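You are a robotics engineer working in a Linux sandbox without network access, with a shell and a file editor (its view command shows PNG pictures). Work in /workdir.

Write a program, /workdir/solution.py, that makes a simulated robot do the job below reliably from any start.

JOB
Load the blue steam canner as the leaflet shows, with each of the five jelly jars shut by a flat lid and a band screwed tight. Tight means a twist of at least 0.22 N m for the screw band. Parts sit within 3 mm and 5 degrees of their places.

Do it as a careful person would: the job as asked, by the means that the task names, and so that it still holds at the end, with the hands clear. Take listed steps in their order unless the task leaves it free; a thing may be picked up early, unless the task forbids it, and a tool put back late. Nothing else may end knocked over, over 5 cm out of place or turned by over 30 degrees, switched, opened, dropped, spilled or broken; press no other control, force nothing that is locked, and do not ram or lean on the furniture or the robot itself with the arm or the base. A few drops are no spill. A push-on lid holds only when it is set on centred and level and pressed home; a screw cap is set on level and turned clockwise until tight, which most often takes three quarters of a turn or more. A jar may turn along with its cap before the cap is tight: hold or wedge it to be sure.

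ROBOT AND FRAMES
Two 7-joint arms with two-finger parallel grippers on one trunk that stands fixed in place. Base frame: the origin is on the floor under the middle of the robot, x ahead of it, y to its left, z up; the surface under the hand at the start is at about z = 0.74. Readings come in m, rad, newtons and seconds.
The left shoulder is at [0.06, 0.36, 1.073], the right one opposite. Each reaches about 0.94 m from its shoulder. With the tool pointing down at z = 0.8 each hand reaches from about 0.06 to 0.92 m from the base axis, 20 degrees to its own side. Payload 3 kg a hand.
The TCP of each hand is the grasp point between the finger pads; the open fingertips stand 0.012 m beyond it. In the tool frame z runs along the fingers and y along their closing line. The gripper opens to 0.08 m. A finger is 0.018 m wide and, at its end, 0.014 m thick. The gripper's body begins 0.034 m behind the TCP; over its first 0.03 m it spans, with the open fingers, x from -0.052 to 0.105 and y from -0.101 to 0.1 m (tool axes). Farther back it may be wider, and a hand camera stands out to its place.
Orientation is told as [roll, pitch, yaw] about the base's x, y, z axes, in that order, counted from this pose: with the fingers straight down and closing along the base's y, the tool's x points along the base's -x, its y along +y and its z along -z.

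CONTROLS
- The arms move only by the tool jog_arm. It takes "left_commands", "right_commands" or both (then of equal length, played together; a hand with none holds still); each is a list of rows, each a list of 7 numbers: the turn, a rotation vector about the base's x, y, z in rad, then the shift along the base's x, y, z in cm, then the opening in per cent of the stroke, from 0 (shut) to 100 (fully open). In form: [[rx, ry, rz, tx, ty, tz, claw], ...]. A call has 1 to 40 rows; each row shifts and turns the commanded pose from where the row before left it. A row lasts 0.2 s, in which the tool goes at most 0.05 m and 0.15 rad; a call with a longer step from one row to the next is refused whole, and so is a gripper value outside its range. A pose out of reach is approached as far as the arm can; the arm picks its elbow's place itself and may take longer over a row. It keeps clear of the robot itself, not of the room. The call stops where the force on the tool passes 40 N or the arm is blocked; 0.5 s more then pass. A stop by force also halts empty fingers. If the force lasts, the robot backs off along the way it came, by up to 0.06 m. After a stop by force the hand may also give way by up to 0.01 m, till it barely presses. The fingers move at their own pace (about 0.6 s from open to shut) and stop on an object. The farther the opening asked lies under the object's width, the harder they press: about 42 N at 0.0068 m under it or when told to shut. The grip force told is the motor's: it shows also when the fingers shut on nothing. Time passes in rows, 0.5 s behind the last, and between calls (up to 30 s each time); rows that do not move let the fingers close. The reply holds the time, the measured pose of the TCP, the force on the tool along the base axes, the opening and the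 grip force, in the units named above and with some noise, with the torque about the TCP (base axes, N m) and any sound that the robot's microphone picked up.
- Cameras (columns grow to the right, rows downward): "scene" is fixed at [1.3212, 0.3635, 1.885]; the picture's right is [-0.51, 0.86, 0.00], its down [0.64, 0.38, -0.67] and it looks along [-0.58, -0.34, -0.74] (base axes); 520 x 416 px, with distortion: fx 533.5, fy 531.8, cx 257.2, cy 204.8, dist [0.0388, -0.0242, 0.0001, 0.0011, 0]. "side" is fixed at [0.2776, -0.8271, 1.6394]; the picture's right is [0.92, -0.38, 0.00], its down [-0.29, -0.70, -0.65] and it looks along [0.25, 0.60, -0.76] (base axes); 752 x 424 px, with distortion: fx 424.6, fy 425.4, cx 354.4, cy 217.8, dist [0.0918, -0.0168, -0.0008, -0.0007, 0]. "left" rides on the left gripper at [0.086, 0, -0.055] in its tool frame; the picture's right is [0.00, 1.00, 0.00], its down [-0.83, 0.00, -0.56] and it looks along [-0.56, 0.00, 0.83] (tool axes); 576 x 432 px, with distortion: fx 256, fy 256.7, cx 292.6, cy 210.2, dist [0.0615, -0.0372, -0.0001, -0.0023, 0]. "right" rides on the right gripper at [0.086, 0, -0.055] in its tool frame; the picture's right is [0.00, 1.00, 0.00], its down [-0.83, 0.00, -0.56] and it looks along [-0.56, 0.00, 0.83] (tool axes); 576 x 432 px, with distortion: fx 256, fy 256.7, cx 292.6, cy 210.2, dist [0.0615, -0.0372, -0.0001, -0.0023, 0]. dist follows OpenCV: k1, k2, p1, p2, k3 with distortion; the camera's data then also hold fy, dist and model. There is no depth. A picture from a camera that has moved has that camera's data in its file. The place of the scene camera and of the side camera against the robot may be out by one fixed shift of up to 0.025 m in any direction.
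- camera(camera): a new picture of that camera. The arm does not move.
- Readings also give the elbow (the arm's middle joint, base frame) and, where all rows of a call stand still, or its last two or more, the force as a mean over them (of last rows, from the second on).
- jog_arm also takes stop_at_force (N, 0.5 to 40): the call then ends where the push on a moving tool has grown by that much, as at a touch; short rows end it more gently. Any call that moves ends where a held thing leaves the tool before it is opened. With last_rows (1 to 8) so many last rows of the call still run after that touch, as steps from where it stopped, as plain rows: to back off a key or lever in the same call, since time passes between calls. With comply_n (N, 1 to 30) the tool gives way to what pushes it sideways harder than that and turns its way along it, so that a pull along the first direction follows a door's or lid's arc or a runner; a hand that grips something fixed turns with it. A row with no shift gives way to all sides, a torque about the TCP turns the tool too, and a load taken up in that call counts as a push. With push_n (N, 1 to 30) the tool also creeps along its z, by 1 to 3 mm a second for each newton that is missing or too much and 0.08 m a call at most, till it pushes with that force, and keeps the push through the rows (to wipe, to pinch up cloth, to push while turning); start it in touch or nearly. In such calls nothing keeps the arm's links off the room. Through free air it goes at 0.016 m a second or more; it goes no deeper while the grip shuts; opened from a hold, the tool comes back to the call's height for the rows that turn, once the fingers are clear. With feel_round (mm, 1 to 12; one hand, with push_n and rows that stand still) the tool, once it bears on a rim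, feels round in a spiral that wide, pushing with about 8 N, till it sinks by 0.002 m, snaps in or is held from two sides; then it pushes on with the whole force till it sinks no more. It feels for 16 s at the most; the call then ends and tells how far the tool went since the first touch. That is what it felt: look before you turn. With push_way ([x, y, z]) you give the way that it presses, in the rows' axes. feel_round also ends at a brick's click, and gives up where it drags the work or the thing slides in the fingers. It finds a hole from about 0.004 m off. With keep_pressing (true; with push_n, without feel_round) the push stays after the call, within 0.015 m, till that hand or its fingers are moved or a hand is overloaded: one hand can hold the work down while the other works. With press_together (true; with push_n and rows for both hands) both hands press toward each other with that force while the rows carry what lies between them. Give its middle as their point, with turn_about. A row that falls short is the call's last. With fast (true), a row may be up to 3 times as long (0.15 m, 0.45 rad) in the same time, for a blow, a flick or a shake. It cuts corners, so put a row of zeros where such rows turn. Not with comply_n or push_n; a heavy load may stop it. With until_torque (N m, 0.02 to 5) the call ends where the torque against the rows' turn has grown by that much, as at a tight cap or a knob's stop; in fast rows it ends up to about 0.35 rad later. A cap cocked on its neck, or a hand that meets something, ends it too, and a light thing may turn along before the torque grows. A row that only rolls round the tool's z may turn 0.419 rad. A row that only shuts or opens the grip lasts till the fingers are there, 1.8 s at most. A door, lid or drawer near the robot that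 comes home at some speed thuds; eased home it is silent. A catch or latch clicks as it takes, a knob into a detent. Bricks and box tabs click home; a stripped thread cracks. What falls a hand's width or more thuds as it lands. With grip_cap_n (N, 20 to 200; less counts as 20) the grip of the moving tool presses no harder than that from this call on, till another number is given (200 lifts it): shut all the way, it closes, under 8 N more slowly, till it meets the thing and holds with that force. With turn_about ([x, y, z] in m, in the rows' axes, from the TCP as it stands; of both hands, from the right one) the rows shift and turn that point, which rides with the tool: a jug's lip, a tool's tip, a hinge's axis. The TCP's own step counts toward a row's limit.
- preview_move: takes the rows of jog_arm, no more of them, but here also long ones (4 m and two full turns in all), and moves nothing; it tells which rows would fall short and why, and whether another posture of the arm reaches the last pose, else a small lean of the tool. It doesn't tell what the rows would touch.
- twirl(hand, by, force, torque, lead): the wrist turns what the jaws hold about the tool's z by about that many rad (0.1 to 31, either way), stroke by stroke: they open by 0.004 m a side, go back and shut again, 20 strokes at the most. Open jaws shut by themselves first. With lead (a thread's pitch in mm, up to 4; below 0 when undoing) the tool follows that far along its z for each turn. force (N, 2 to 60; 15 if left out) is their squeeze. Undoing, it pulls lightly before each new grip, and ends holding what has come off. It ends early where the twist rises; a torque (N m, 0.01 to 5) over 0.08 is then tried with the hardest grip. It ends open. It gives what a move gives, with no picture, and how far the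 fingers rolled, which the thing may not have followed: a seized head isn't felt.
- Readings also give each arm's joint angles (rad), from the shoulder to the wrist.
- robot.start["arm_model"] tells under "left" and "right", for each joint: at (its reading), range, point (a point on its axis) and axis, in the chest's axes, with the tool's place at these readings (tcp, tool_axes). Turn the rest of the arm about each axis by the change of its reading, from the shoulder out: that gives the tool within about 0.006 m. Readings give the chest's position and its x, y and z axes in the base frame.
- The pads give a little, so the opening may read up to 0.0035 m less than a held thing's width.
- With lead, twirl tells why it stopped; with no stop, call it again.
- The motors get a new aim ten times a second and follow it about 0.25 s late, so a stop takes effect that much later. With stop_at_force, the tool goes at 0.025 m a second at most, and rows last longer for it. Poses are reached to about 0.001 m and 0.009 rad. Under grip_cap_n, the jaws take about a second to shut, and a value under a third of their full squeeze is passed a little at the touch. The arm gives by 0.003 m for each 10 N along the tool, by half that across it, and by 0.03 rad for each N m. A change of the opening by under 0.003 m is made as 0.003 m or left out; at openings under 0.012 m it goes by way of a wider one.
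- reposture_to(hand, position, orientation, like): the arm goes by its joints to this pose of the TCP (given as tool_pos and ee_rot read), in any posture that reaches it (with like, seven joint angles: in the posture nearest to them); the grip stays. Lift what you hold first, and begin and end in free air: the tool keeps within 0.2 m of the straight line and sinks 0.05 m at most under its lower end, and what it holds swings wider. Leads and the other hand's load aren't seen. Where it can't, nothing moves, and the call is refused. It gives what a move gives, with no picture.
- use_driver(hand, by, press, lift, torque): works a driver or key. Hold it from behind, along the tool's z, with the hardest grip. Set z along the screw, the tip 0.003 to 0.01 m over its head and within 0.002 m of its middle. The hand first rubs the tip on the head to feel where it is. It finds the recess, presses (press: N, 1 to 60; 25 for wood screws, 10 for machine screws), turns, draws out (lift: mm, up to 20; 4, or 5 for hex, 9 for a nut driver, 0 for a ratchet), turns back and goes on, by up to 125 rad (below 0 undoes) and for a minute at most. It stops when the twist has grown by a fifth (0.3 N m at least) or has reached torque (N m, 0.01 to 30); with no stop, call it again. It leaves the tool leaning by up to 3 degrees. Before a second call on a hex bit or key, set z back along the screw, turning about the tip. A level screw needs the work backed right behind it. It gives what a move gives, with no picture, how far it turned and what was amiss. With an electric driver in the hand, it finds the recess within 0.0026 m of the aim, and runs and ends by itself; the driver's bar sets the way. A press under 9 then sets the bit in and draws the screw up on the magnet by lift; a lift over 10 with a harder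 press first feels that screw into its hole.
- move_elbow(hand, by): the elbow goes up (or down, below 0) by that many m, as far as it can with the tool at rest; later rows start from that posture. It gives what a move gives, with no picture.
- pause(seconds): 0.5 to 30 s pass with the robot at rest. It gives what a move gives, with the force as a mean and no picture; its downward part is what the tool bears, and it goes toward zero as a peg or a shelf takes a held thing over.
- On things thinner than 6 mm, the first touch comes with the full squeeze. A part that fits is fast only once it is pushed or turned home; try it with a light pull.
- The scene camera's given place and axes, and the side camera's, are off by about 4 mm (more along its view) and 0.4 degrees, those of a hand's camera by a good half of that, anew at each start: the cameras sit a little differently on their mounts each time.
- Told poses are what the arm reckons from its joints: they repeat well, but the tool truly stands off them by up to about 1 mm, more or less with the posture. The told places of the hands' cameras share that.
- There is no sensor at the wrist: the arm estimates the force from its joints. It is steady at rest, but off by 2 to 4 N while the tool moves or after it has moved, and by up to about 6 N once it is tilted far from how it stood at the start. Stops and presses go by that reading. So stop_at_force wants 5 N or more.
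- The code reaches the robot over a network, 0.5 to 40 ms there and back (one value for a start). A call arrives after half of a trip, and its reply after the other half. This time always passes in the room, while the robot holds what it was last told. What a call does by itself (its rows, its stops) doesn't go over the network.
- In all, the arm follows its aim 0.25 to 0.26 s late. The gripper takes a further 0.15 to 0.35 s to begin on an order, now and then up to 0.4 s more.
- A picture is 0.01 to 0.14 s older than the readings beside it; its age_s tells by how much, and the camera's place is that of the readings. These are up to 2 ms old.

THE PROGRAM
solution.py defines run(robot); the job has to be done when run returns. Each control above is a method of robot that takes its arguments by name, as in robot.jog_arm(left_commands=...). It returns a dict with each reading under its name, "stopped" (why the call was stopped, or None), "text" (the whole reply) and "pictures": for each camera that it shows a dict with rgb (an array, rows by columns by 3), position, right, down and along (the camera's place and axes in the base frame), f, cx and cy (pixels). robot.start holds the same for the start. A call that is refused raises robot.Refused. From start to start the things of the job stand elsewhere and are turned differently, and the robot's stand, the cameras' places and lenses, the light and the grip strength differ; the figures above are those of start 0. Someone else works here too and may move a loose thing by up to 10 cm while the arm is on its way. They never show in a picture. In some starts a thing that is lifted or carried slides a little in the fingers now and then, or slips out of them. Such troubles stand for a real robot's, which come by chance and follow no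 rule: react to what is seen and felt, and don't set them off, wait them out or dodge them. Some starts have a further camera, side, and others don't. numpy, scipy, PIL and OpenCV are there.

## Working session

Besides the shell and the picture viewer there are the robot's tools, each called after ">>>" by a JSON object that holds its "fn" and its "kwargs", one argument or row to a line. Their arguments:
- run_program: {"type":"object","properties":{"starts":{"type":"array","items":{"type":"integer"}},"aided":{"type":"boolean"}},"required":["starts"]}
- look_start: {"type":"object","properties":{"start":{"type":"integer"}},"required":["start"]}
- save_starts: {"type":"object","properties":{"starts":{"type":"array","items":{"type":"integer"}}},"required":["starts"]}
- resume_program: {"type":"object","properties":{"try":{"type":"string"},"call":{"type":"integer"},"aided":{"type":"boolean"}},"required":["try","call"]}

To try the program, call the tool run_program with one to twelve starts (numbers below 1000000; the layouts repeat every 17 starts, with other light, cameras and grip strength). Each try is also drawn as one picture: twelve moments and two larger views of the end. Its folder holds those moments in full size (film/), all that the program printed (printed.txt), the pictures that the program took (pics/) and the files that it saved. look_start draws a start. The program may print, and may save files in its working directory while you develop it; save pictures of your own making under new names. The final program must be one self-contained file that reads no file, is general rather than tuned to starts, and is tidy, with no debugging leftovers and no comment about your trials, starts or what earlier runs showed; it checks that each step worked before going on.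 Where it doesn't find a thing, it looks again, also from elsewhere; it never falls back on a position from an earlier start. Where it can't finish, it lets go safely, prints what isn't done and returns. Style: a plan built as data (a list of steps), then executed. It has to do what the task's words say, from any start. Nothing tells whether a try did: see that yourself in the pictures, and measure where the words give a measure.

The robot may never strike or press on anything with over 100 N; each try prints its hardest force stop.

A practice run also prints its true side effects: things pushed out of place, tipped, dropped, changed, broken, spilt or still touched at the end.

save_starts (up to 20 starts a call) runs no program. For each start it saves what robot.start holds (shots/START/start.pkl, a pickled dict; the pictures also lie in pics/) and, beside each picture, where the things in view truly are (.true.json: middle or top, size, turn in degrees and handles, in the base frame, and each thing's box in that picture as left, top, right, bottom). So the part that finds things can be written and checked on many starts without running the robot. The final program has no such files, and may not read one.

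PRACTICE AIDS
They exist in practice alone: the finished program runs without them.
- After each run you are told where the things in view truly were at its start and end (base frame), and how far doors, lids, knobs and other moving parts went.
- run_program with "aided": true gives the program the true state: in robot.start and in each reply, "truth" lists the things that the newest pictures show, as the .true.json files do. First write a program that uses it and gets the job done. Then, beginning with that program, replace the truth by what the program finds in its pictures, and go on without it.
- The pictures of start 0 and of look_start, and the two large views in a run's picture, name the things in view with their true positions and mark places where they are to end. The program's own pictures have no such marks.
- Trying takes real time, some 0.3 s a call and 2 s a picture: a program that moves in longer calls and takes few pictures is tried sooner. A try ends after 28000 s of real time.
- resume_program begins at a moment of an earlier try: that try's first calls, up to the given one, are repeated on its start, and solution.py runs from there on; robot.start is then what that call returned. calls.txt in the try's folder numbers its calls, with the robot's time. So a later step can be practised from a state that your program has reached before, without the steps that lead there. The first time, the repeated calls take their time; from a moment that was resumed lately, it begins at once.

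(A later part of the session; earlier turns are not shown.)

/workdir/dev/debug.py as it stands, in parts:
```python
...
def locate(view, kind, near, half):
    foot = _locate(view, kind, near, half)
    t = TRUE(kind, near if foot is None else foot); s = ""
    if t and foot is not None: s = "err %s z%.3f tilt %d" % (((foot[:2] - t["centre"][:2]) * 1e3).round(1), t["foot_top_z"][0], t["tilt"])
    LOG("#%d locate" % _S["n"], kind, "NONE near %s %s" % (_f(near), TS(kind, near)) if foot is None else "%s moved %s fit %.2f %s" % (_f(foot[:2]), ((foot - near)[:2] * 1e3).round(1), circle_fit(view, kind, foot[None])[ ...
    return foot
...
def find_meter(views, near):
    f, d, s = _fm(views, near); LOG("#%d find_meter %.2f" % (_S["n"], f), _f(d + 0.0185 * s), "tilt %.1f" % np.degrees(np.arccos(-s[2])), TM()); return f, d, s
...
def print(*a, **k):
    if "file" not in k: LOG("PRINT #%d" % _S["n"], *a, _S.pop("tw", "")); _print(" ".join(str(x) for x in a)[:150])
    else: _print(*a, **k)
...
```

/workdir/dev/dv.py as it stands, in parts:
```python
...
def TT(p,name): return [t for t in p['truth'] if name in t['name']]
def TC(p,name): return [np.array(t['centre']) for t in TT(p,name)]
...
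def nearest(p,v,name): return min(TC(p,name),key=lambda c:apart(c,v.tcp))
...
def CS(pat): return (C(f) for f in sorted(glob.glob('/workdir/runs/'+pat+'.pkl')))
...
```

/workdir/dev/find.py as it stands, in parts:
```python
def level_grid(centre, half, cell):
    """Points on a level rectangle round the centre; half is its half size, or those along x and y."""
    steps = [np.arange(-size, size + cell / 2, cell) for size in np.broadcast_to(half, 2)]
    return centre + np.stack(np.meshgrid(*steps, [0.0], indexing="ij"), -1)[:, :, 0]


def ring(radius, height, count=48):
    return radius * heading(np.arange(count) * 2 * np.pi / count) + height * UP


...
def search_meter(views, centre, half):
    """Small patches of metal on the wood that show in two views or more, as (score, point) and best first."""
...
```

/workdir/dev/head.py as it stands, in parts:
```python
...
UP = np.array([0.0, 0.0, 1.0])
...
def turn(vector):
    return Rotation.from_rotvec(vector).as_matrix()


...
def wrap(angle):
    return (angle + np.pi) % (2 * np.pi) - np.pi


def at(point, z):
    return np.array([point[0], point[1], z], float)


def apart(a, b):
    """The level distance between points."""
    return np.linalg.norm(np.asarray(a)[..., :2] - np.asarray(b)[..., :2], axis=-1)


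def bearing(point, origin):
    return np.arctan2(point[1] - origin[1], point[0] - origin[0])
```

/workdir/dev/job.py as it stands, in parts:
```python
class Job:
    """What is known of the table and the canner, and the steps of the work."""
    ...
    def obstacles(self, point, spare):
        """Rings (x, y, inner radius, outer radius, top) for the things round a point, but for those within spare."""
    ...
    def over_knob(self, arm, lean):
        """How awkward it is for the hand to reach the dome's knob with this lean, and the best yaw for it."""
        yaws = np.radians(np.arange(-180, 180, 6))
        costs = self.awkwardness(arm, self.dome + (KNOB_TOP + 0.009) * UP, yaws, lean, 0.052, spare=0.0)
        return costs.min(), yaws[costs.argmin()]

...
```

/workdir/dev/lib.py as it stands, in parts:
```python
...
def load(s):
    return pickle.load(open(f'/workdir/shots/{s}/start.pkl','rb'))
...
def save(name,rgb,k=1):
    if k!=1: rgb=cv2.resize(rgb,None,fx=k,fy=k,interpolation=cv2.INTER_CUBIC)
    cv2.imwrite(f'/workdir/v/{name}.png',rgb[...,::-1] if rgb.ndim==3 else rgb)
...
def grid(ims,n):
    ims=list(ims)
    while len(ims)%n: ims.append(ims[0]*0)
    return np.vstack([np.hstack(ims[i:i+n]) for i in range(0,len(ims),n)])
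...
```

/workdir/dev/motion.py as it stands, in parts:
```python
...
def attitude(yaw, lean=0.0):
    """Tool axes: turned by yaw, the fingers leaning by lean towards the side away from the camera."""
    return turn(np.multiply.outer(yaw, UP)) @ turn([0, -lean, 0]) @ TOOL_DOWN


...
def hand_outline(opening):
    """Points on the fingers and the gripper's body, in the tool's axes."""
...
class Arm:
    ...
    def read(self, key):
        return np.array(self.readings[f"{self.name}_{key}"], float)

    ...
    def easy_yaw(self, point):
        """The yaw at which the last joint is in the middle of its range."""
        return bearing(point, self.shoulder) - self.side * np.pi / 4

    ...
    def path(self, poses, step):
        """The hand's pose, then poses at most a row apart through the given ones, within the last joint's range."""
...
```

>>> {"fn": "run_program", "kwargs": {
  "starts": [3,10,12,13,14,15,16,2],
  "aided": true
}}

```text
start 3: the program ran to its end; ended at 1879 s after 1346 calls; force stops 0; side effects: none; picture: runs/021_start3/film.png
truly, at the start (base frame, m): canner pan middle [0.708, -0.039, 0.759], turned -90.0 degrees; jar rack middle [0.751, -0.399, 0.771], turned -90.0 degrees; small jelly jar middle [0.479, 0.318, 0.769], turned -164.0 degrees; flat sealing lid middle [0.504, -0.137, 0.76], turned -87.0 degrees; small jelly jar middle [0.563, 0.278, 0.769], turned -95.0 degrees; flat sealing lid middle [0.508, -0.2, 0.76], turned -87.0 degrees; small jelly jar middle [0.493, 0.193, 0.769], turned -100.0 degrees; flat sealing lid middle [0.512, -0.263, 0.76], turned -87.0 degrees; small jelly jar middle [0.498, 0.08, 0.769], turned 77.0 degrees; flat sealing lid middle [0.515, -0.326, 0.76], turned -87.0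 degrees; small jelly jar middle [0.72, 0.141, 0.769], turned 20.0 degrees; flat sealing lid middle [0.519, -0.389, 0.76], turned -87.0 degrees; glass canner dome middle [0.759, 0.347, 0.787], turned -118.0 degrees; dial thermometer middle [0.835, -0.239, 0.752], turned 141.0 degrees; screw band middle [0.595, -0.18, 0.746], turned -90.0 degrees; screw band middle [0.595, -0.26, 0.746], turned -90.0 degrees
truly, at the end (base frame, m): canner pan middle [0.708, -0.039, 0.759], turned -90.0 degrees; jar rack middle [0.71, -0.038, 0.775], turned -60.0 degrees; small jelly jar middle [0.771, -0.043, 0.784], turned 139.0 degrees; flat sealing lid middle [0.736, 0.018, 0.813], turned -110.0 degrees; small jelly jar middle [0.723, -0.095, 0.784], turned 157.0 degrees; flat sealing lid middle [0.724, -0.095, 0.813], turned 121.0 degrees; small jelly jar middle [0.736, 0.018, 0.784], turned -174.0 degrees; flat sealing lid middle [0.666, 0.003, 0.813], turned 98.0 degrees; small jelly jar middle [0.658, -0.068, 0.784], turned 51.0 degrees; flat sealing lid middle [0.658, -0.068, 0.813], turned 108.0 degrees; small jelly jar middle [0.666, 0.004, 0.784], turned -98.0 degrees; flat sealing lid middle [0.771, -0.043, 0.813], turned 162.0 degrees; glass canner dome middle [0.709, -0.04, 0.815], turned -149.0 degrees; dial thermometer middle [0.708, -0.04, 0.849], turned -83.0 degrees; screw band middle [0.723, -0.095, 0.81], turned -121.0 degrees; screw band middle [0.666, 0.004, 0.81], turned -163.0 degrees
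The canner is loaded.

start 10: the program ran to its end; ended at 1509 s after 851 calls; force stops 6, the hardest at 40 N; side effects: none; picture: runs/021_start10/film.png
truly, at the start (base frame, m): canner pan middle [0.613, -0.033, 0.759], turned -88.0 degrees; jar rack middle [0.72, -0.455, 0.771], turned -76.0 degrees; small jelly jar middle [0.46, 0.397, 0.769], turned -19.0 degrees; flat sealing lid middle [0.408, -0.162, 0.76], turned -93.0 degrees; small jelly jar middle [0.457, 0.314, 0.769], turned 116.0 degrees; flat sealing lid middle [0.405, -0.225, 0.76], turned -93.0 degrees; small jelly jar middle [0.468, 0.217, 0.769], turned -97.0 degrees; flat sealing lid middle [0.401, -0.288, 0.76], turned -93.0 degrees; small jelly jar middle [0.44, 0.023, 0.769], turned 175.0 degrees; flat sealing lid middle [0.398, -0.35, 0.76], turned -93.0 degrees; small jelly jar middle [0.631, 0.136, 0.769], turned -73.0 degrees; flat sealing lid middle [0.394, -0.413, 0.76], turned -93.0 degrees; glass canner dome middle [0.648, 0.323, 0.787], turned -106.0 degrees; dial thermometer middle [0.727, -0.341, 0.763], turned 88.0 degrees; screw band middle [0.497, -0.192, 0.746], turned -91.0 degrees; screw band middle [0.495, -0.26, 0.746], turned -90.0 degrees
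truly, at the end (base frame, m): canner pan middle [0.613, -0.033, 0.759], turned -88.0 degrees; jar rack middle [0.615, -0.032, 0.775], turned -35.0 degrees; small jelly jar middle [0.652, -0.079, 0.784], turned -113.0 degrees; flat sealing lid middle [0.673, -0.012, 0.813], turned -164.0 degrees; small jelly jar middle [0.557, -0.015, 0.784], turned 71.0 degrees; flat sealing lid middle [0.614, 0.029, 0.813], turned -153.0 degrees; small jelly jar middle [0.673, -0.012, 0.784], turned 143.0 degrees; flat sealing lid middle [0.652, -0.079, 0.813], turned -129.0 degrees; small jelly jar middle [0.581, -0.083, 0.784], turned 43.0 degrees; flat sealing lid middle [0.556, -0.015, 0.813], turned -95.0 degrees; small jelly jar middle [0.613, 0.029, 0.784], turned -158.0 degrees; flat sealing lid middle [0.582, -0.083, 0.815], turned 38.0 degrees; glass canner dome middle [0.613, -0.034, 0.815], turned -137.0 degrees; dial thermometer middle [0.614, -0.034, 0.849], turned -116.0 degrees; screw band middle [0.673, -0.012, 0.81], turned -119.0 degrees; screw band middle [0.652, -0.079, 0.81], turned -116.0 degrees
rack into the pan: the rack isn't where it was
lid 3 on its jar: the right arm was stopped in row 9 (right hand): the held thing left the tool; the commanded pose is now the measured one
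lid 5 on its jar: the right arm was stopped in row 2 (right hand): the force on the tool passed its limit at 40 N (the readings are from after the sto
lid 5 on its jar: the lid isn't properly between the fingers
The canner is loaded.

start 12: the program ran to its end; ended at 1430 s after 807 calls; force stops 0; side effects: jc meter is still touched; picture: runs/021_start12/film.png
truly, at the start (base frame, m): canner pan middle [0.76, -0.14, 0.759], turned -90.0 degrees; jar rack middle [0.871, -0.561, 0.771], turned 162.0 degrees; small jelly jar middle [0.557, 0.311, 0.769], turned 179.0 degrees; flat sealing lid middle [0.543, -0.207, 0.76], turned -89.0 degrees; small jelly jar middle [0.573, 0.181, 0.769], turned -62.0 degrees; flat sealing lid middle [0.544, -0.27, 0.76], turned -89.0 degrees; small jelly jar middle [0.685, 0.014, 0.769], turned -88.0 degrees; flat sealing lid middle [0.546, -0.333, 0.76], turned -89.0 degrees; small jelly jar middle [0.564, -0.054, 0.769], turned -78.0 degrees; flat sealing lid middle [0.547, -0.396, 0.76], turned -89.0 degrees; small jelly jar middle [0.814, 0.013, 0.769], turned -176.0 degrees; flat sealing lid middle [0.548, -0.459, 0.76], turned -89.0 degrees; glass canner dome middle [0.814, 0.219, 0.787], turned -162.0 degrees; dial thermometer middle [0.742, -0.395, 0.763], turned 43.0 degrees; screw band middle [0.631, -0.289, 0.746], turned -95.0 degrees; screw band middle [0.645, -0.36, 0.746], turned -90.0 degrees
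truly, at the end (base frame, m): canner pan middle [0.759, -0.14, 0.759], turned -90.0 degrees; jar rack middle [0.761, -0.138, 0.775], turned 3.0 degrees; small jelly jar middle [0.819, -0.154, 0.784], turned 142.0 degrees; flat sealing lid middle [0.794, -0.087, 0.813], turned -118.0 degrees; small jelly jar middle [0.705, -0.159, 0.784], turned -97.0 degrees; flat sealing lid middle [0.706, -0.158, 0.813], turned -161.0 degrees; small jelly jar middle [0.794, -0.087, 0.784], turned 86.0 degrees; flat sealing lid middle [0.724, -0.092, 0.813], turned 149.0 degrees; small jelly jar middle [0.764, -0.197, 0.784], turned 22.0 degrees; flat sealing lid middle [0.764, -0.197, 0.813], turned 109.0 degrees; small jelly jar middle [0.723, -0.092, 0.784], turned 98.0 degrees; flat sealing lid middle [0.818, -0.155, 0.813], turned -99.0 degrees; glass canner dome middle [0.76, -0.14, 0.815], turned -143.0 degrees; dial thermometer middle [0.601, -0.037, 0.937], turned -83.0 degrees; screw band middle [0.794, -0.087, 0.81], turned -122.0 degrees; screw band middle [0.764, -0.197, 0.81], turned -62.0 degrees
thermometer into the dome: the left arm was short of its reach
thermometer into the dome: the left arm was short of its reach
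thermometer into the dome: the left arm was short of its reach
thermometer into the dome: the left arm was short of its reach
thermometer into the dome: the left arm was short of its reach
thermometer into the dome: the left arm was short of its reach
taking the hands clear: the left arm was short of its reach
Not done: thermometer into the dome.

start 13: the program ran to its end; ended at 1716 s after 914 calls; force stops 0; side effects: none; picture: runs/021_start13/film.png
truly, at the start (base frame, m): canner pan middle [0.591, -0.089, 0.759], turned -90.0 degrees; jar rack middle [0.699, -0.524, 0.771], turned 89.0 degrees; small jelly jar middle [0.422, 0.346, 0.769], turned 20.0 degrees; flat sealing lid middle [0.397, -0.224, 0.76], turned -86.0 degrees; small jelly jar middle [0.43, 0.237, 0.769], turned -150.0 degrees; flat sealing lid middle [0.402, -0.286, 0.76], turned -86.0 degrees; small jelly jar middle [0.402, 0.152, 0.769], turned -85.0 degrees; flat sealing lid middle [0.407, -0.349, 0.76], turned -86.0 degrees; small jelly jar middle [0.407, -0.073, 0.769], turned -86.0 degrees; flat sealing lid middle [0.411, -0.412, 0.76], turned -86.0 degrees; small jelly jar middle [0.631, 0.117, 0.769], turned -1.0 degrees; flat sealing lid middle [0.416, -0.475, 0.76], turned -86.0 degrees; glass canner dome middle [0.634, 0.315, 0.787], turned 161.0 degrees; dial thermometer middle [0.767, -0.163, 0.752], turned 3.0 degrees; screw band middle [0.495, -0.23, 0.746], turned -90.0 degrees; screw band middle [0.577, -0.346, 0.746], turned -120.0 degrees
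truly, at the end (base frame, m): canner pan middle [0.591, -0.089, 0.759], turned -90.0 degrees; jar rack middle [0.592, -0.09, 0.775], turned 131.0 degrees; small jelly jar middle [0.578, -0.148, 0.784], turned -125.0 degrees; flat sealing lid middle [0.638, -0.051, 0.813], turned -143.0 degrees; small jelly jar middle [0.533, -0.095, 0.784], turned 151.0 degrees; flat sealing lid middle [0.578, -0.148, 0.813], turned 177.0 degrees; small jelly jar middle [0.638, -0.051, 0.784], turned -170.0 degrees; flat sealing lid middle [0.533, -0.095, 0.813], turned 161.0 degrees; small jelly jar middle [0.644, -0.121, 0.784], turned 50.0 degrees; flat sealing lid middle [0.568, -0.035, 0.813], turned 135.0 degrees; small jelly jar middle [0.568, -0.035, 0.784], turned -92.0 degrees; flat sealing lid middle [0.643, -0.121, 0.813], turned 13.0 degrees; glass canner dome middle [0.592, -0.089, 0.815], turned 125.0 degrees; dial thermometer middle [0.767, -0.163, 0.752], turned 3.0 degrees; screw band middle [0.578, -0.148, 0.81], turned -99.0 degrees; screw band middle [0.644, -0.121, 0.81], turned 49.0 degrees
thermometer into the dome: the right arm was short of its reach
thermometer into the dome: the right arm was short of its reach
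thermometer into the dome: the right arm was short of its reach
thermometer into the dome: the right arm was short of its reach
thermometer into the dome: the right arm was short of its reach
thermometer into the dome: the right arm was short of its reach
Not done: thermometer into the dome.

start 14: the program ran to its end; ended at 1499 s after 856 calls; force stops 0; side effects: none; picture: runs/021_start14/film.png
truly, at the start (base frame, m): canner pan middle [0.752, -0.041, 0.759], turned -94.0 degrees; jar rack middle [0.768, -0.485, 0.771], turned 62.0 degrees; small jelly jar middle [0.522, 0.449, 0.769], turned -102.0 degrees; flat sealing lid middle [0.508, -0.198, 0.76], turned -92.0 degrees; small jelly jar middle [0.645, 0.244, 0.769], turned -165.0 degrees; flat sealing lid middle [0.506, -0.261, 0.76], turned -92.0 degrees; small jelly jar middle [0.521, 0.215, 0.769], turned 76.0 degrees; flat sealing lid middle [0.503, -0.324, 0.76], turned -92.0 degrees; small jelly jar middle [0.54, 0.017, 0.769], turned 178.0 degrees; flat sealing lid middle [0.501, -0.387, 0.76], turned -92.0 degrees; small jelly jar middle [0.595, 0.13, 0.769], turned -104.0 degrees; flat sealing lid middle [0.499, -0.45, 0.76], turned -92.0 degrees; glass canner dome middle [0.907, 0.315, 0.787], turned -28.0 degrees; dial thermometer middle [0.891, -0.309, 0.763], turned 133.0 degrees; screw band middle [0.526, -0.113, 0.746], turned -65.0 degrees; screw band middle [0.592, -0.221, 0.746], turned 100.0 degrees
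truly, at the end (base frame, m): canner pan middle [0.752, -0.041, 0.759], turned -94.0 degrees; jar rack middle [0.755, -0.04, 0.775], turned -169.0 degrees; small jelly jar middle [0.806, -0.012, 0.784], turned -106.0 degrees; flat sealing lid middle [0.745, 0.018, 0.813], turned 117.0 degrees; small jelly jar middle [0.728, -0.095, 0.784], turned -123.0 degrees; flat sealing lid middle [0.807, -0.012, 0.813], turned -29.0 degrees; small jelly jar middle [0.799, -0.082, 0.784], turned 141.0 degrees; flat sealing lid middle [0.799, -0.082, 0.813], turned -45.0 degrees; small jelly jar middle [0.745, 0.019, 0.784], turned 99.0 degrees; flat sealing lid middle [0.696, -0.032, 0.813], turned 97.0 degrees; small jelly jar middle [0.695, -0.032, 0.784], turned -111.0 degrees; flat sealing lid middle [0.728, -0.095, 0.813], turned -108.0 degrees; glass canner dome middle [0.752, -0.041, 0.815], turned -99.0 degrees; dial thermometer middle [0.753, -0.041, 0.849], turned 51.0 degrees; screw band middle [0.806, -0.012, 0.81], turned 62.0 degrees; screw band middle [0.695, -0.032, 0.81], turned 85.0 degrees
The canner is loaded.

start 15: the program ran to its end; ended at 1167 s after 630 calls; force stops 0; side effects: none; picture: runs/021_start15/film.png
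truly, at the start (base frame, m): canner pan middle [0.694, 0.02, 0.759], turned -90.0 degrees; jar rack middle [0.767, -0.353, 0.771], turned -94.0 degrees; small jelly jar middle [0.634, 0.388, 0.769], turned -103.0 degrees; flat sealing lid middle [0.521, -0.145, 0.76], turned -91.0 degrees; small jelly jar middle [0.533, 0.44, 0.769], turned -13.0 degrees; flat sealing lid middle [0.52, -0.208, 0.76], turned -91.0 degrees; small jelly jar middle [0.613, 0.298, 0.769], turned -24.0 degrees; flat sealing lid middle [0.518, -0.271, 0.76], turned -91.0 degrees; small jelly jar middle [0.51, 0.168, 0.769], turned -70.0 degrees; flat sealing lid middle [0.517, -0.334, 0.76], turned -91.0 degrees; small jelly jar middle [0.597, 0.207, 0.769], turned -158.0 degrees; flat sealing lid middle [0.515, -0.397, 0.76], turned -91.0 degrees; glass canner dome middle [0.872, 0.387, 0.787], turned -70.0 degrees; dial thermometer middle [0.56, -0.044, 0.763], turned 154.0 degrees; screw band middle [0.595, -0.13, 0.746], turned -90.0 degrees; screw band middle [0.595, -0.21, 0.746], turned -90.0 degrees
truly, at the end (base frame, m): canner pan middle [0.694, 0.02, 0.759], turned -90.0 degrees; jar rack middle [0.696, 0.023, 0.775], turned -145.0 degrees; small jelly jar middle [0.638, 0.004, 0.784], turned 129.0 degrees; flat sealing lid middle [0.638, 0.004, 0.813], turned 134.0 degrees; small jelly jar middle [0.695, -0.037, 0.784], turned -76.0 degrees; flat sealing lid middle [0.695, -0.037, 0.813], turned -92.0 degrees; small jelly jar middle [0.753, 0.004, 0.784], turned 120.0 degrees; flat sealing lid middle [0.753, 0.004, 0.813], turned 166.0 degrees; small jelly jar middle [0.732, 0.071, 0.784], turned -133.0 degrees; flat sealing lid middle [0.662, 0.072, 0.813], turned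 -66.0 degrees; small jelly jar middle [0.661, 0.072, 0.784], turned 119.0 degrees; flat sealing lid middle [0.731, 0.07, 0.813], turned 150.0 degrees; glass canner dome middle [0.872, 0.387, 0.787], turned -70.0 degrees; dial thermometer middle [0.56, -0.044, 0.763], turned 154.0 degrees; screw band middle [0.595, -0.13, 0.746], turned -90.0 degrees; screw band middle [0.595, -0.21, 0.746], turned -90.0 degrees
band 1 on its jar: the right arm was stopped in row 8 (right hand): the held thing left the tool; the commanded pose is now the measured one
band 1 tight: the right arm was stopped in row 4 (right hand): the held thing left the tool; the commanded pose is now the measured one
band 2 tight: the jar isn't properly between the fingers
band 2 tight: the jar isn't properly between the fingers
band 2 tight: the shut jar is moving
band 2 tight: the jar isn't properly between the fingers
band 2 tight: the shut jar is moving
band 2 tight: the jar isn't properly between the fingers
Not done: band 2 tight, band 3 on its jar, band 3 tight, band 4 on its jar, band 4 tight, band 5 on its jar, band 5 tight, dome on the pan, thermomete

start 16: the program ran to its end; ended at 1216 s after 678 calls; force stops 0; side effects: none; picture: runs/021_start16/film.png
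truly, at the start (base frame, m): canner pan middle [0.583, -0.022, 0.759], turned -88.0 degrees; jar rack middle [0.653, -0.452, 0.771], turned 178.0 degrees; small jelly jar middle [0.539, 0.27, 0.769], turned 28.0 degrees; flat sealing lid middle [0.401, -0.131, 0.76], turned -89.0 degrees; small jelly jar middle [0.411, 0.297, 0.769], turned -147.0 degrees; flat sealing lid middle [0.402, -0.194, 0.76], turned -89.0 degrees; small jelly jar middle [0.407, 0.165, 0.769], turned -88.0 degrees; flat sealing lid middle [0.404, -0.257, 0.76], turned -89.0 degrees; small jelly jar middle [0.395, -0.022, 0.769], turned 62.0 degrees; flat sealing lid middle [0.405, -0.32, 0.76], turned -89.0 degrees; small jelly jar middle [0.639, 0.156, 0.769], turned -93.0 degrees; flat sealing lid middle [0.406, -0.383, 0.76], turned -89.0 degrees; glass canner dome middle [0.717, 0.355, 0.787], turned -15.0 degrees; dial thermometer middle [0.739, -0.298, 0.763], turned -176.0 degrees; screw band middle [0.495, -0.18, 0.746], turned -90.0 degrees; screw band middle [0.512, -0.248, 0.746], turned -90.0 degrees
truly, at the end (base frame, m): canner pan middle [0.584, -0.022, 0.759], turned -88.0 degrees; jar rack middle [0.586, -0.021, 0.775], turned -140.0 degrees; small jelly jar middle [0.591, -0.081, 0.784], turned -92.0 degrees; flat sealing lid middle [0.645, -0.034, 0.813], turned 175.0 degrees; small jelly jar middle [0.645, -0.034, 0.784], turned 124.0 degrees; flat sealing lid middle [0.547, 0.025, 0.813], turned -151.0 degrees; small jelly jar middle [0.548, 0.025, 0.784], turned -79.0 degrees; flat sealing lid middle [0.59, -0.081, 0.813], turned 113.0 degrees; small jelly jar middle [0.531, -0.044, 0.784], turned 45.0 degrees; flat sealing lid middle [0.531, -0.044, 0.813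], turned -172.0 degrees; small jelly jar middle [0.617, 0.03, 0.784], turned 140.0 degrees; flat sealing lid middle [0.617, 0.031, 0.813], turned -119.0 degrees; glass canner dome middle [0.584, -0.023, 0.815], turned -51.0 degrees; dial thermometer middle [0.584, -0.023, 0.849], turned 89.0 degrees; screw band middle [0.645, -0.034, 0.81], turned -117.0 degrees; screw band middle [0.548, 0.025, 0.81], turned -107.0 degrees
The canner is loaded.

start 2: the program ran to its end; ended at 1701 s after 947 calls; force stops 0; side effects: none; picture: runs/021_start2/film.png
truly, at the start (base frame, m): canner pan middle [0.76, -0.04, 0.759], turned -90.0 degrees; jar rack middle [0.817, -0.427, 0.771], turned 87.0 degrees; small jelly jar middle [0.701, 0.328, 0.769], turned 169.0 degrees; flat sealing lid middle [0.573, -0.194, 0.76], turned -90.0 degrees; small jelly jar middle [0.623, 0.308, 0.769], turned -4.0 degrees; flat sealing lid middle [0.573, -0.257, 0.76], turned -90.0 degrees; small jelly jar middle [0.577, 0.139, 0.769], turned -146.0 degrees; flat sealing lid middle [0.573, -0.32, 0.76], turned -90.0 degrees; small jelly jar middle [0.549, 0.005, 0.769], turned 114.0 degrees; flat sealing lid middle [0.573, -0.383, 0.76], turned -90.0 degrees; small jelly jar middle [0.758, 0.189, 0.769], turned -94.0 degrees; flat sealing lid middle [0.573, -0.446, 0.76], turned -90.0 degrees; glass canner dome middle [0.926, 0.303, 0.787], turned 85.0 degrees; dial thermometer middle [0.648, -0.18, 0.752], turned 59.0 degrees; screw band middle [0.593, -0.105, 0.746], turned -92.0 degrees; screw band middle [0.645, -0.26, 0.746], turned -90.0 degrees
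truly, at the end (base frame, m): canner pan middle [0.76, -0.04, 0.759], turned -90.0 degrees; jar rack middle [0.761, -0.039, 0.775], turned -166.0 degrees; small jelly jar middle [0.747, 0.019, 0.784], turned 62.0 degrees; flat sealing lid middle [0.738, -0.095, 0.813], turned 105.0 degrees; small jelly jar middle [0.812, -0.007, 0.784], turned -131.0 degrees; flat sealing lid middle [0.806, -0.077, 0.813], turned -38.0 degrees; small jelly jar middle [0.806, -0.078, 0.784], turned -147.0 degrees; flat sealing lid middle [0.811, -0.007, 0.813], turned -129.0 degrees; small jelly jar middle [0.738, -0.095, 0.784], turned -170.0 degrees; flat sealing lid middle [0.7, -0.034, 0.813], turned -117.0 degrees; small jelly jar middle [0.7, -0.034, 0.784], turned -41.0 degrees; flat sealing lid middle [0.748, 0.019, 0.813], turned 127.0 degrees; glass canner dome middle [0.761, -0.041, 0.815], turned 18.0 degrees; dial thermometer middle [0.648, -0.18, 0.752], turned 59.0 degrees; screw band middle [0.747, 0.019, 0.81], turned -146.0 degrees; screw band middle [0.7, -0.034, 0.81], turned -31.0 degrees
thermometer into the dome: the hand has no room at the thermometer
thermometer into the dome: the hand has no room at the thermometer
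thermometer into the dome: the hand has no room at the thermometer
thermometer into the dome: the hand has no room at the thermometer
thermometer into the dome: the hand has no room at the thermometer
thermometer into the dome: the hand has no room at the thermometer
Not done: thermometer into the dome.
```

```bash
cd /workdir; grep -n -e STEP -e PRINT runs/021_start10/log.txt | grep -e "lid" | cut -c1-80; a=$(grep "STEP.*lid 5" runs/021_start10/log.txt | sed 's/.*#\([0-9]*\).*/\1/'); dev/lg 021_start10 $a $((a+85)) 175 | grep -v -e '^ \[' -e reposture -e serve | head -32
```

```text
119: 341.8 STEP #183 lid 1 on its jar
135: 374.5 STEP #205 lid 2 on its jar
149: 399.6 STEP #225 lid 3 on its jar
159: 415.8 PRINT #236 lid 3 on its jar: the right arm was stopped in row 9 (righ
178: 486.3 STEP #276 lid 4 on its jar
190: 512.5 STEP #296 lid 5 on its jar
198: 526.9 PRINT #306 lid 5 on its jar: the right arm was stopped in row 2 (righ
213: 580.2 PRINT #335 lid 5 on its jar: the lid isn't properly between the finge
 512.5 #296 locate lid [ 0.5567 -0.0161] moved [ 0.6 -0.4] fit 0.72 err [ 0.7 -0.1] z0.811 tilt 0
 512.5 STEP #296 lid 5 on its jar
 512.5 #296 choose [right [[ 0.4713 -0.3087 0.7505]] [ 0.5811 -0.0826 0.826 ] 0.0580 0.0000] -> [0 A(0.42,-0.00) A(2.30,-0.00)] 
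 518.0 #298 locate lid [ 0.4718 -0.3097] moved [ 0.6 -1.1] fit 0.55 err [-0.2 -0.7] z0.740 tilt 180
 519.7 #300 locate lid [ 0.4711 -0.31 ] moved [-0.7 -0.3] fit 0.46 err [-0.9 -1. ] z0.740 tilt 180
 524.4 #304 right {f7} [ 0.4713 -0.3097 0.7525] yaw 0.42 F [ 0.8 -1.6 -0.3] T [0.17 0.21 0.26] w 0.0582 stopped in row 3 (right hand): the force on the tool passed its limit a
 526.1 #305 grasp [right lid [ 0.4711 -0.31 0.7505] 0.0440] -> at [ 0.4713 -0.3098 0.7525] w 0.0442 true [0.472, -0.309] z0.740 yaw 15 tilt 180
 526.9 #306 right {} [ 0.4717 -0.3094 0.7567] yaw 0.42 F [ 1. 0.5 -0.2] T [ 0.14 -0.01 0.02] w 0.0154 stopped in row 2 (right hand): the force on the tool passed its limit at 
 526.9 PRINT #306 lid 5 on its jar: the right arm was stopped in row 2 (right hand): the force on the tool passed its limit at 40 N (the readings are from after the stop); the
 527.5 #307 left {} [0.4199 0.42 1.0496] yaw -0.00 F [-0.4 0.1 -1.3] T [-0.09 0.1 0.01] w 0.0797 stopped in row 1 (right hand): the force on the tool passed its limit at 40 N 
 570.0 #326 choose [right [[ 0.4733 -0.3087 0.7505]] [ 0.5811 -0.0826 0.826 ] 0.0580 0.0000] -> [0 A(0.52,-0.00) A(2.30,-0.00)] 
 573.2 #328 locate lid [ 0.4725 -0.3096] moved [-0.8 -0.9] fit 0.54 err [-0.5 -0.6] z0.740 tilt 180
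 574.9 #330 locate lid [ 0.4712 -0.3092] moved [-1.2 0.4] fit 0.45 err [-1.8 -0.2] z0.740 tilt 180
 579.7 #334 right {f7} [ 0.471 -0.3091 0.7529] yaw 0.52 F [ 1.1 -1.1 1.6] T [0.11 0.18 0.1 ] w 0.0579 stopped in row 3 (right hand): the force on the tool passed its limit at 
 580.2 #335 right {} [ 0.4709 -0.309 0.7524] yaw 0.52 F [0.3 0.1 2. ] T [0.04 0.09 0.09] w 0.0579 stopped in row 1 (right hand): the force on the tool passed its limit at 40 N
 580.2 PRINT #335 lid 5 on its jar: the lid isn't properly between the fingers 
 623.8 #355 choose [right [[ 0.4733 -0.3087 0.7505]] [ 0.5811 -0.0826 0.826 ] 0.0580 0.0000] -> [0 A(0.52,-0.00) A(2.30,-0.00)] 
 626.9 #357 locate lid [ 0.4726 -0.3094] moved [-0.7 -0.7] fit 0.55 err [-0.4 -0.4] z0.740 tilt 180
 628.6 #359 locate lid [ 0.4712 -0.3092] moved [-1.4 0.2] fit 0.45 err [-1.8 -0.2] z0.740 tilt 180
 633.4 #363 right {f7} [ 0.4708 -0.3091 0.7526] yaw 0.53 F [ 0.6 -0.4 0.4] T [0.09 0.12 0.17] w 0.0579 stopped in row 3 (right hand): the force on the tool passed its limit at
 635.1 #364 grasp [right lid [ 0.4712 -0.3092 0.7505] 0.0440] -> at [ 0.4709 -0.3093 0.7525] w 0.0442 true [0.473, -0.308] z0.740 yaw 14 tilt 180
 641.2 #367 slide lid 1.8 true [-0.4 -0.4 -0.5] tilt 179
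 641.2 #367 locate jar [ 0.5814 -0.0824] moved [0.3 0.2] fit 0.36 err [ 0.4 -0.4] z0.755 tilt 0
 646.0 #371 lower lid -> [ 0.5814 -0.0824 0.8155] at [ 0.5821 -0.082 0.8301] left 2.1 true [0.582, -0.082] z0.817 yaw 122 tilt 179
 649.5 #375 locate lid [ 0.5829 -0.0826] moved [ 1.5 -0.2] fit 0.63 err [0.9 0.4] z0.813 tilt 180
 649.5 STEP #375 band 1 on its jar
 649.5 #375 choose [right [[ 0.5993 -0.2327 0.755 ]
 653.3 #377 locate band [ 0.4975 -0.1923] moved [0.3 0.4] fit 0.53 err [ 0.5 -0.3] z0.740 tilt 0
 655.0 #379 locate band [ 0.4975 -0.1924] moved [-0.1 -0.1] fit 0.66 err [ 0.5 -0.4] z0.740 tilt 0
```

```bash
cd /workdir; grep -e "STEP.*band" -e PRINT -e "locate band" runs/021_start15/log.txt | cut -c1-130 | head -12; python3 -c "
exec(open('dev/dv.py').read())
ims=[]
for pat in ['021_start10/c0298*','021_start10/c0300*','021_start10/c0278*','021_start10/c0280*','013_start0/c0488*','013_start0/c0490*']:
    for p,v in CS(pat): ims.append(p['pic']['rgb'][60:330,108:468])
save('a',grid(ims,3),1.5)
"
```

```text
 434.1 STEP #279 band 1 on its jar
 437.7 #281 locate band [ 0.62   -0.3868] moved [ 4.  -2.8] fit 0.47 err [  25.  -176.8] z0.740 tilt 0
 439.3 #283 locate band [ 0.6199 -0.3869] moved [-0.1 -0.1] fit 0.67 err [  24.9 -176.9] z0.740 tilt 0
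 449.2 PRINT #290 band 1 on its jar: the right arm was stopped in row 8 (right hand): the held thing left the tool; the commanded 
 491.8 #312 locate band [ 0.6105 -0.282 ] moved [ 0.7 -0.7] fit 0.44 err [ 15.5 -72. ] z0.740 tilt 0
 493.4 #314 locate band [ 0.6105 -0.2822] moved [-0.1 -0.1] fit 0.64 err [ 15.5 -72.2] z0.740 tilt 0
 545.6 STEP #335 band 1 tight
 561.0 PRINT #345 band 1 tight: the right arm was stopped in row 4 (right hand): the held thing left the tool; the commanded pose 
 671.1 STEP #410 band 2 on its jar
 675.0 #412 locate band [ 0.6411 -0.3853] moved [ 1.3 -8. ] fit 0.39 err [  46.1 -175.3] z0.740 tilt 0
 677.0 #414 locate band [ 0.6407 -0.3845] moved [-0.4  0.9] fit 0.28 err [  45.7 -174.5] z0.740 tilt 0
 767.5 STEP #445 band 2 tight
```

View /workdir/v/a.png

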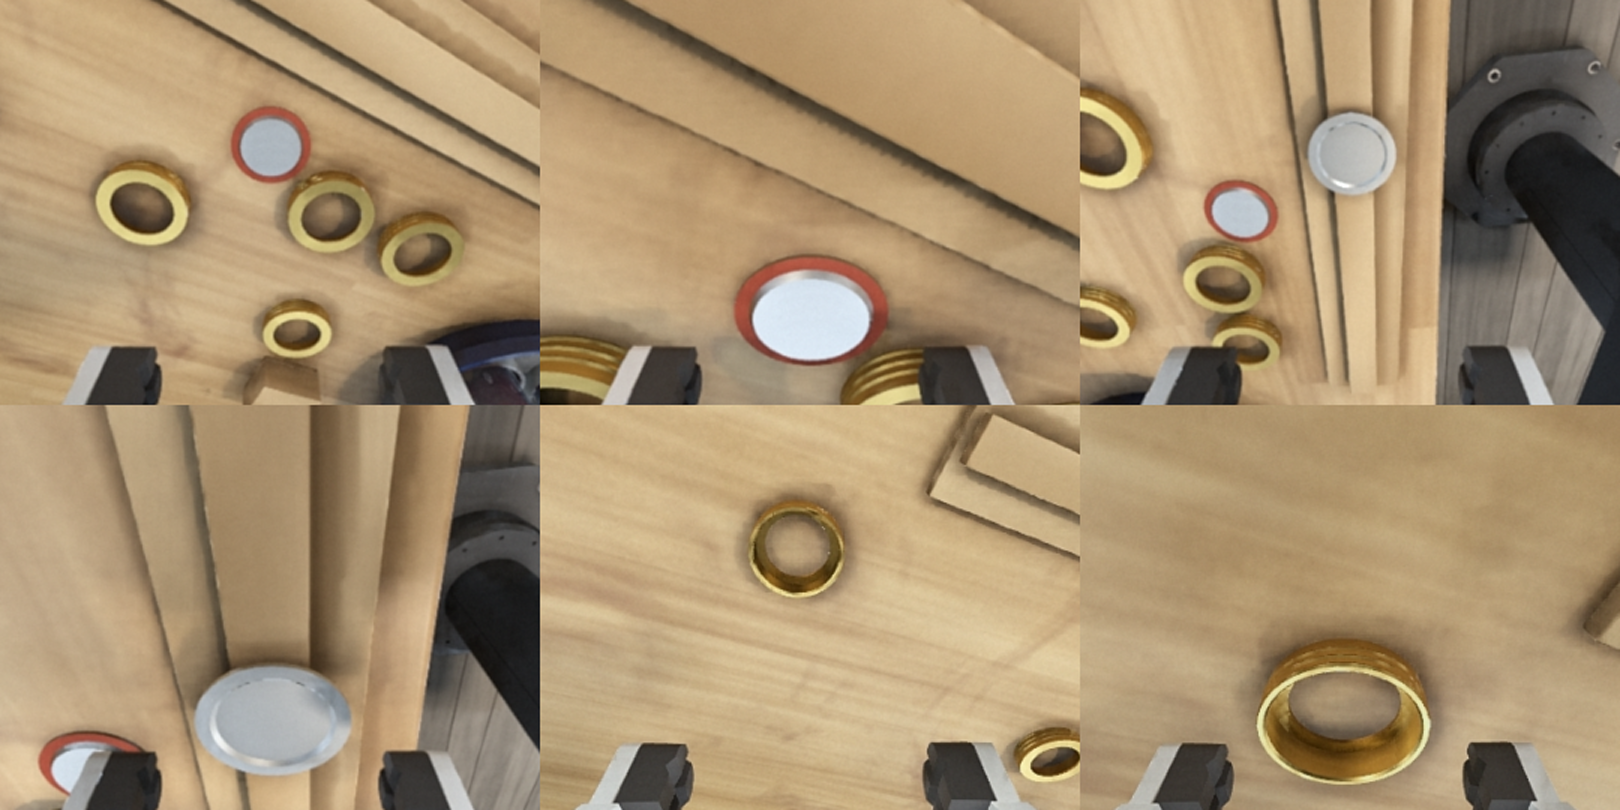

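```bash
cd /workdir
for s in 12 13 2; do a=$(grep "STEP.*thermo" runs/021_start$s/log.txt | sed 's/.*#\([0-9]*\).*/\1/'); echo "== $s $a"; dev/lg 021_start$s $a $((a+62)) 215 | grep -v -e '^ \[' -e reposture -e serve -e "locate dome" -e STEP| head -9; done
```

```text
== 12 744
1361.3 #767 find_meter 0.31 [ 0.7409 -0.3946 0.7637] tilt 179.3 true [0.742, -0.395, 0.763] tilt 180
1361.3 #767 choose [right [[ 0.741 -0.3946 0.7752]] [ 0.741 -0.3946 0.7752] 0.0230 0.6300] -> [0 A(0.73,0.00) A(0.73,0.00)] 
1374.4 #772 grasp [right thermometer [ 0.741 -0.3946 0.7752] 0.0060] -> at [ 0.7407 -0.3952 0.7758] w 0.0060 true [0.742, -0.394] z0.740 yaw 43 tilt 180
1387.0 #778 gauge [0.0003 0.0002 0.03 ] [-0.0093 -0.0072 -0.9999] -> [-0.0023 0.0002 0.0309] [ 0.0371 0.1154 -0.9926] [ 0.5874 -0.016 1.0057] tilt 101.8 true [0.59, -0.016, 1.006] tilt 105
1393.2 #782 grasp [left thermometer [0.5896 0.0048 1.0026] 0.0392] -> at [0.5896 0.0045 1.0027] w 0.0390 true [0.59, -0.017] z0.980 yaw 94 tilt 105
1396.3 #786 gauge [ 0.0002 -0. 0.0026] [-0.4308 -0.117 0.8948] -> [0.0002 0.0005 0.0023] [-0.5308 -0.0085 0.8474] [ 0.5899 -0.0154 1.0077] tilt 108.3 true [0.59, -0.017, 1.006] tilt 105
1407.4 #789 left [ 0.6179 -0.0302 0.9791] ['left hand out of reach, approached as far as the arm can: row 15 (row 15: joint 1 at its end (1 is at the shoulder); short by 0.006 m and 0.14 rad)']
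1407.4 PRINT #789 thermometer into the dome: the left arm was short of its reach 
1413.5 #792 left [ 0.601 -0.0328 0.9581] ['left hand out of reach, approached as far as the arm can: row 13 (row 13: joint 1 at its end (1 is at the shoulder); short by 0.002 m and 0.087 rad)']
== 13 653
1186.7 #676 find_meter 0.06 [ 0.307 -0.3272 0.7541] tilt 71.0 true [0.767, -0.163, 0.752] tilt 65
1207.4 #684 find_meter 0.07 [ 0.3061 -0.2998 0.754 ] tilt 70.5 true [0.767, -0.163, 0.752] tilt 65
1217.0 #685 right [0.3325 0.1121 0.9353] ['right hand out of reach, approached as far as the arm can: row 29 (row 29: joint 1 at its end (1 is at the shoulder); short by 0.003 m and 0.035 rad)']
1217.0 PRINT #685 thermometer into the dome: the right arm was short of its reach 
== 2 710
1271.8 #733 find_meter 0.27 [ 0.6458 -0.1799 0.752 ] tilt 64.7 true [0.648, -0.18, 0.752] tilt 65
1271.8 PRINT #733 thermometer into the dome: the hand has no room at the thermometer 
```

```bash
cd /workdir/dev; cat > off.py <<'E'
exec(open('/workdir/dev/dv.py').read())
for _f in ('motion','job'): exec(compile(open(f'/workdir/dev/{_f}.py').read(),_f,'exec'))
def J(folder,call):
    name,d,arms,model=pickle.load(open('/workdir/runs/%s/state_%04d.pkl'%(folder,call),'rb'))
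    class R: start={**lib.load(0),'arm_model':model}
    j=Job(R()); j.__dict__.update(d); return j
E
python3 - <<'E'
exec(open('/workdir/dev/off.py').read())
j=J('021_start2',710); j.table['meter']=[]
print({k:np.round(v,3).tolist() for k,v in j.table.items() if k!='rail'})
vs=[v for p,v in CS('021_start2/*spot_meter')][:4]
f,dial,stem=find_meter(vs,np.array([.648,-.17,.74])); print(dial,stem)
tilt,way=np.arccos(-stem[2]),np.arctan2(stem[1],stem[0])
for flip in (1,-1):
  for lean in np.arange(-.3,.95,.12):
    yaw=wrap(way+np.pi*(flip<0)); axes=attitude(yaw,flip*lean); point=dial-.003*axes[:,2]
    hand=point+hand_outline(.056)@axes.T; rings=j.obstacles(point,.012); away=apart(hand[:,None],rings)
    g=np.maximum(np.maximum(away-rings[:,3],rings[:,2]-away),hand[:,2:]-rings[:,4]).min(0); i=g.argmin()
    print(flip,round(lean,2),round(g[i]*1e3,1),rings[i].round(3),round(float(wrap(yaw-j.right.easy_yaw(point))),2),j.over_knob(j.right,flip*(lean-tilt))[0].round(2))
j=J('021_start13',653); j.views=[v for p,v in CS('021_start13/*thermome_survey')][:6]
print([(round(float(a),2),b[:2].round(3).tolist()) for a,b in search_meter(j.views,j.pan,(.26,.66))][:8], j.pan)
E
```

```text
{'pan': [], 'rack': [], 'jar': [], 'lid': [], 'band': [], 'dome': [], 'block': [[0.82, -0.214, 0.74]], 'meter': [], 'bump': []}
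[ 0.648      -0.1635      0.75985833] [-0.11147322 -0.8973541  -0.42700041]
1 -0.3 -4.9 [ 0.761 -0.041 -1.     0.085  0.836] -2.8 inf
1 -0.18 -11.2 [ 0.761 -0.041 -1.     0.103  0.823] -2.8 inf
1 -0.06 -19.8 [ 0.761 -0.041 -1.     0.103  0.823] -2.8 3.51
1 0.06 -31.2 [ 0.761 -0.041 -1.     0.103  0.823] -2.8 1.9
1 0.18 -32.2 [ 0.761 -0.041 -1.     0.103  0.823] -2.8 1.11
1 0.3 -32.6 [ 0.761 -0.041 -1.     0.103  0.823] -2.8 0.86
1 0.42 -36.0 [ 0.761 -0.041 -1.     0.103  0.823] -2.8 0.68
1 0.54 -36.2 [ 0.761 -0.041 -1.     0.103  0.823] -2.8 0.53
1 0.66 -36.2 [ 0.761 -0.041 -1.     0.103  0.823] -2.8 0.39
1 0.78 -36.1 [ 0.761 -0.041 -1.     0.103  0.823] -2.81 0.28
1 0.9 -40.0 [ 0.     0.    -1.     9.     0.739] -2.81 0.22
-1 -0.3 5.2 [ 0.569 -0.172 -1.     0.031  0.748] 0.34 inf
-1 -0.18 4.8 [ 0.569 -0.172 -1.     0.031  0.748] 0.34 inf
-1 -0.06 4.5 [ 0.569 -0.172 -1.     0.031  0.748] 0.34 inf
-1 0.06 0.5 [ 0.761 -0.041 -1.     0.103  0.823] 0.34 inf
-1 0.18 -3.4 [ 0.761 -0.041 -1.     0.103  0.823] 0.34 inf
-1 0.3 -6.9 [ 0.761 -0.041 -1.     0.103  0.823] 0.34 inf
-1 0.42 -14.4 [ 0.761 -0.041 -1.     0.103  0.823] 0.34 1.54
-1 0.54 -19.3 [ 0.761 -0.041 -1.     0.103  0.823] 0.34 0.52
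-1 0.66 -21.7 [ 0.761 -0.041 -1.     0.103  0.823] 0.34 0.38
-1 0.78 -23.2 [ 0.761 -0.041 -1.     0.103  0.823] 0.34 0.27
-1 0.9 -24.0 [ 0.761 -0.041 -1.     0.103  0.823] 0.34 0.22
[(0.69, [0.332, -0.355]), (0.68, [0.78, -0.159]), (0.67, [0.332, -0.289]), (0.66, [0.332, 0.177]), (0.65, [0.332, 0.099]), (0.64, [0.332, -0.227]), (0.62, [0.332, -0.135]), (0.62, [0.332, -0.045])] [ 0.592      -0.08721875  0.74      ]
```

```bash
cd /workdir/dev; python3 - <<'E'
exec(open('/workdir/dev/dv.py').read())
for r in sorted(glob.glob('/workdir/runs/021_*')+glob.glob('/workdir/runs/019_*')):
    r=os.path.basename(r); o=r[4:].ljust(8)
    for pat in ('*rack-int_sight_pan','*rack-int_check','*jar-1-in_lower','*band-5-t_check','*dome-on_sight_pan'):
      o+='|'
      for p,v in list(CS(r+'/'+pat))[:2]:
        P=TC(p,'pan'); R=TC(p,'rack')
        if not P: continue
        f=locate(v,'pan',at(P[0],.74),.008)
        if f is None: o+=' ---'; continue
        b=turn(-bearing(P[0],v.origin)*UP); e=b@(f-P[0])*1e3; o+=' %.1f,%.1f'%(e[0],e[1])
      if R and apart(R[0],P[0])<.01: o+=' R%.1f'%(apart(R[0],P[0])*1e3)
    print(o)
E
```

```text
start0  | -0.0,1.5 -0.8,-0.6| -1.0,0.4 R1.0| -0.5,-0.8 R1.0| -0.6,-0.3 R1.4| -1.7,0.4 0.7,-0.9 R1.4
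start1  | -1.4,-0.9 1.7,-1.8| 0.2,-2.0 R2.0| 1.0,-0.7 R2.0| R2.0| R2.0
start2  | 0.9,1.2 0.0,0.4| 0.3,0.6 R1.0| -0.1,-0.4 R1.0| R1.0| R1.0
start5  | -0.2,0.4 1.1,-0.5| 0.2,-0.4 R1.4| 0.6,0.2 R1.4| -0.5,1.5 R1.4| 0.4,0.8 -0.2,0.1 R1.4
start6  | 0.5,0.0 0.6,0.1| 0.9,0.2 R1.4| -0.6,-0.1 R1.4| 2.7,-2.7 R2.0| -0.7,0.1 0.4,-0.1 R2.0
start7  | 0.7,0.2 0.0,0.5| 0.2,0.4 R1.0| -0.2,-1.1 R1.0| 0.4,0.5 R1.4| -0.1,0.2 -0.2,-0.4 R1.4
start8  | 0.1,-0.6 1.4,0.2| 1.1,-0.6 R1.4| 1.8,-1.2 R1.4| 1.8,-0.6 R3.0| 1.2,-0.0 0.4,0.8 R3.0
start9  | -0.3,-1.2 1.8,-0.7| 1.5,-1.3 R1.4| 1.4,1.7 R1.4| R1.4| R1.4
start10 | 0.2,-0.0 0.7,0.1| 0.5,-0.3 R1.4| 2.2,-0.9 R1.4| 1.2,-0.4 R2.2| 0.7,-0.4 0.7,0.6 R2.2
start12 | 0.8,1.7 -0.7,0.4| 0.2,1.4 R1.0| 0.7,0.3 R1.0| -0.2,0.0 R2.8| 0.4,0.2 0.1,0.2 R2.8
start13 | 0.1,-0.8 1.4,-0.1| 0.8,-1.0 R1.0| -0.4,0.9 R1.0| 1.5,0.4 R1.4| -0.6,1.9 -1.9,-0.3 R1.4
start14 | -0.3,-0.2 0.7,-0.5| -0.0,-0.9 R0.0| 0.8,-1.0 R0.0| 1.4,-0.2 R3.2| 1.4,-0.4 0.5,1.2 R3.2
start15 | 1.0,0.3 0.5,0.3| 0.5,0.2 R1.4| 0.5,0.7 R1.4| R1.4| R1.4
start16 | -0.1,0.0 1.0,-0.5| 0.1,-0.3 R1.4| 0.0,0.8 R1.4| -1.2,-0.9 R2.2| 2.1,-3.4 0.2,-0.2 R2.2
start2  | 0.7,0.9 -0.2,0.4| 0.0,0.7 R1.4| -0.3,-0.6 R1.4| 0.5,0.7 R1.4| 0.0,-0.2 0.1,-0.2 R1.4
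start3  | 1.0,-0.2 0.8,0.4| 0.9,-0.0 R1.0| 0.7,0.9 R1.0| 1.3,0.3 R2.2| 3.1,-2.6 0.0,0.3 R2.2
```

```bash
cd /workdir; python3 -c "
exec(open('dev/dv.py').read())
ims=[]
for p,v in CS('020_start1/c013[579]*'):
    t=min(TT(p,'jelly'),key=lambda t:apart(t['centre'],[.456,.303])); c=np.array(t['centre']); 
    g=level_grid(c,0.04,0.0002); im=v.read(v.picture['rgb'],g).copy()
    for k in range(0,401,25): cv2.line(im,(0,k),(14 if k%50==0 else 7,k),(0,0,255)); cv2.line(im,(k,0),(k,14 if k%50==0 else 7),(0,0,255))
    ims.append(im)
print(t)
for p,v in CS('020_start1/c0135*'): ims.append((np.dstack([v.read(v.colours['jelly'],g)]*3)*255).astype(np.uint8))
save('a',grid(ims,4),1)
for pat in ('021_start10/c0298*','021_start10/c0300*','021_start10/c0280*'):
  for p,v in CS(pat):
    f=at(nearest(p,v,'sealing'),.74 if '0280' not in pat else .758); print([(k,round(float(v.read(v.colours[k],f+ring(.0208,.002)).mean()),2)) for k in ('jelly','metal','gold','wood')])
"
```

```text
{'name': 'small jelly jar', 'centre': [0.456, 0.303, 0.766], 'size': [0.052, 0.052, 0.058], 'yaw': -55.0, 'tilt': 90, 'foot_top_z': [0.73, 0.802]}
[('jelly', 1.0), ('metal', 0.0), ('gold', 0.0), ('wood', 0.0)]
[('jelly', 1.0), ('metal', 0.0), ('gold', 0.0), ('wood', 0.0)]
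[('jelly', 0.0), ('metal', 1.0), ('gold', 0.0), ('wood', 0.0)]
```

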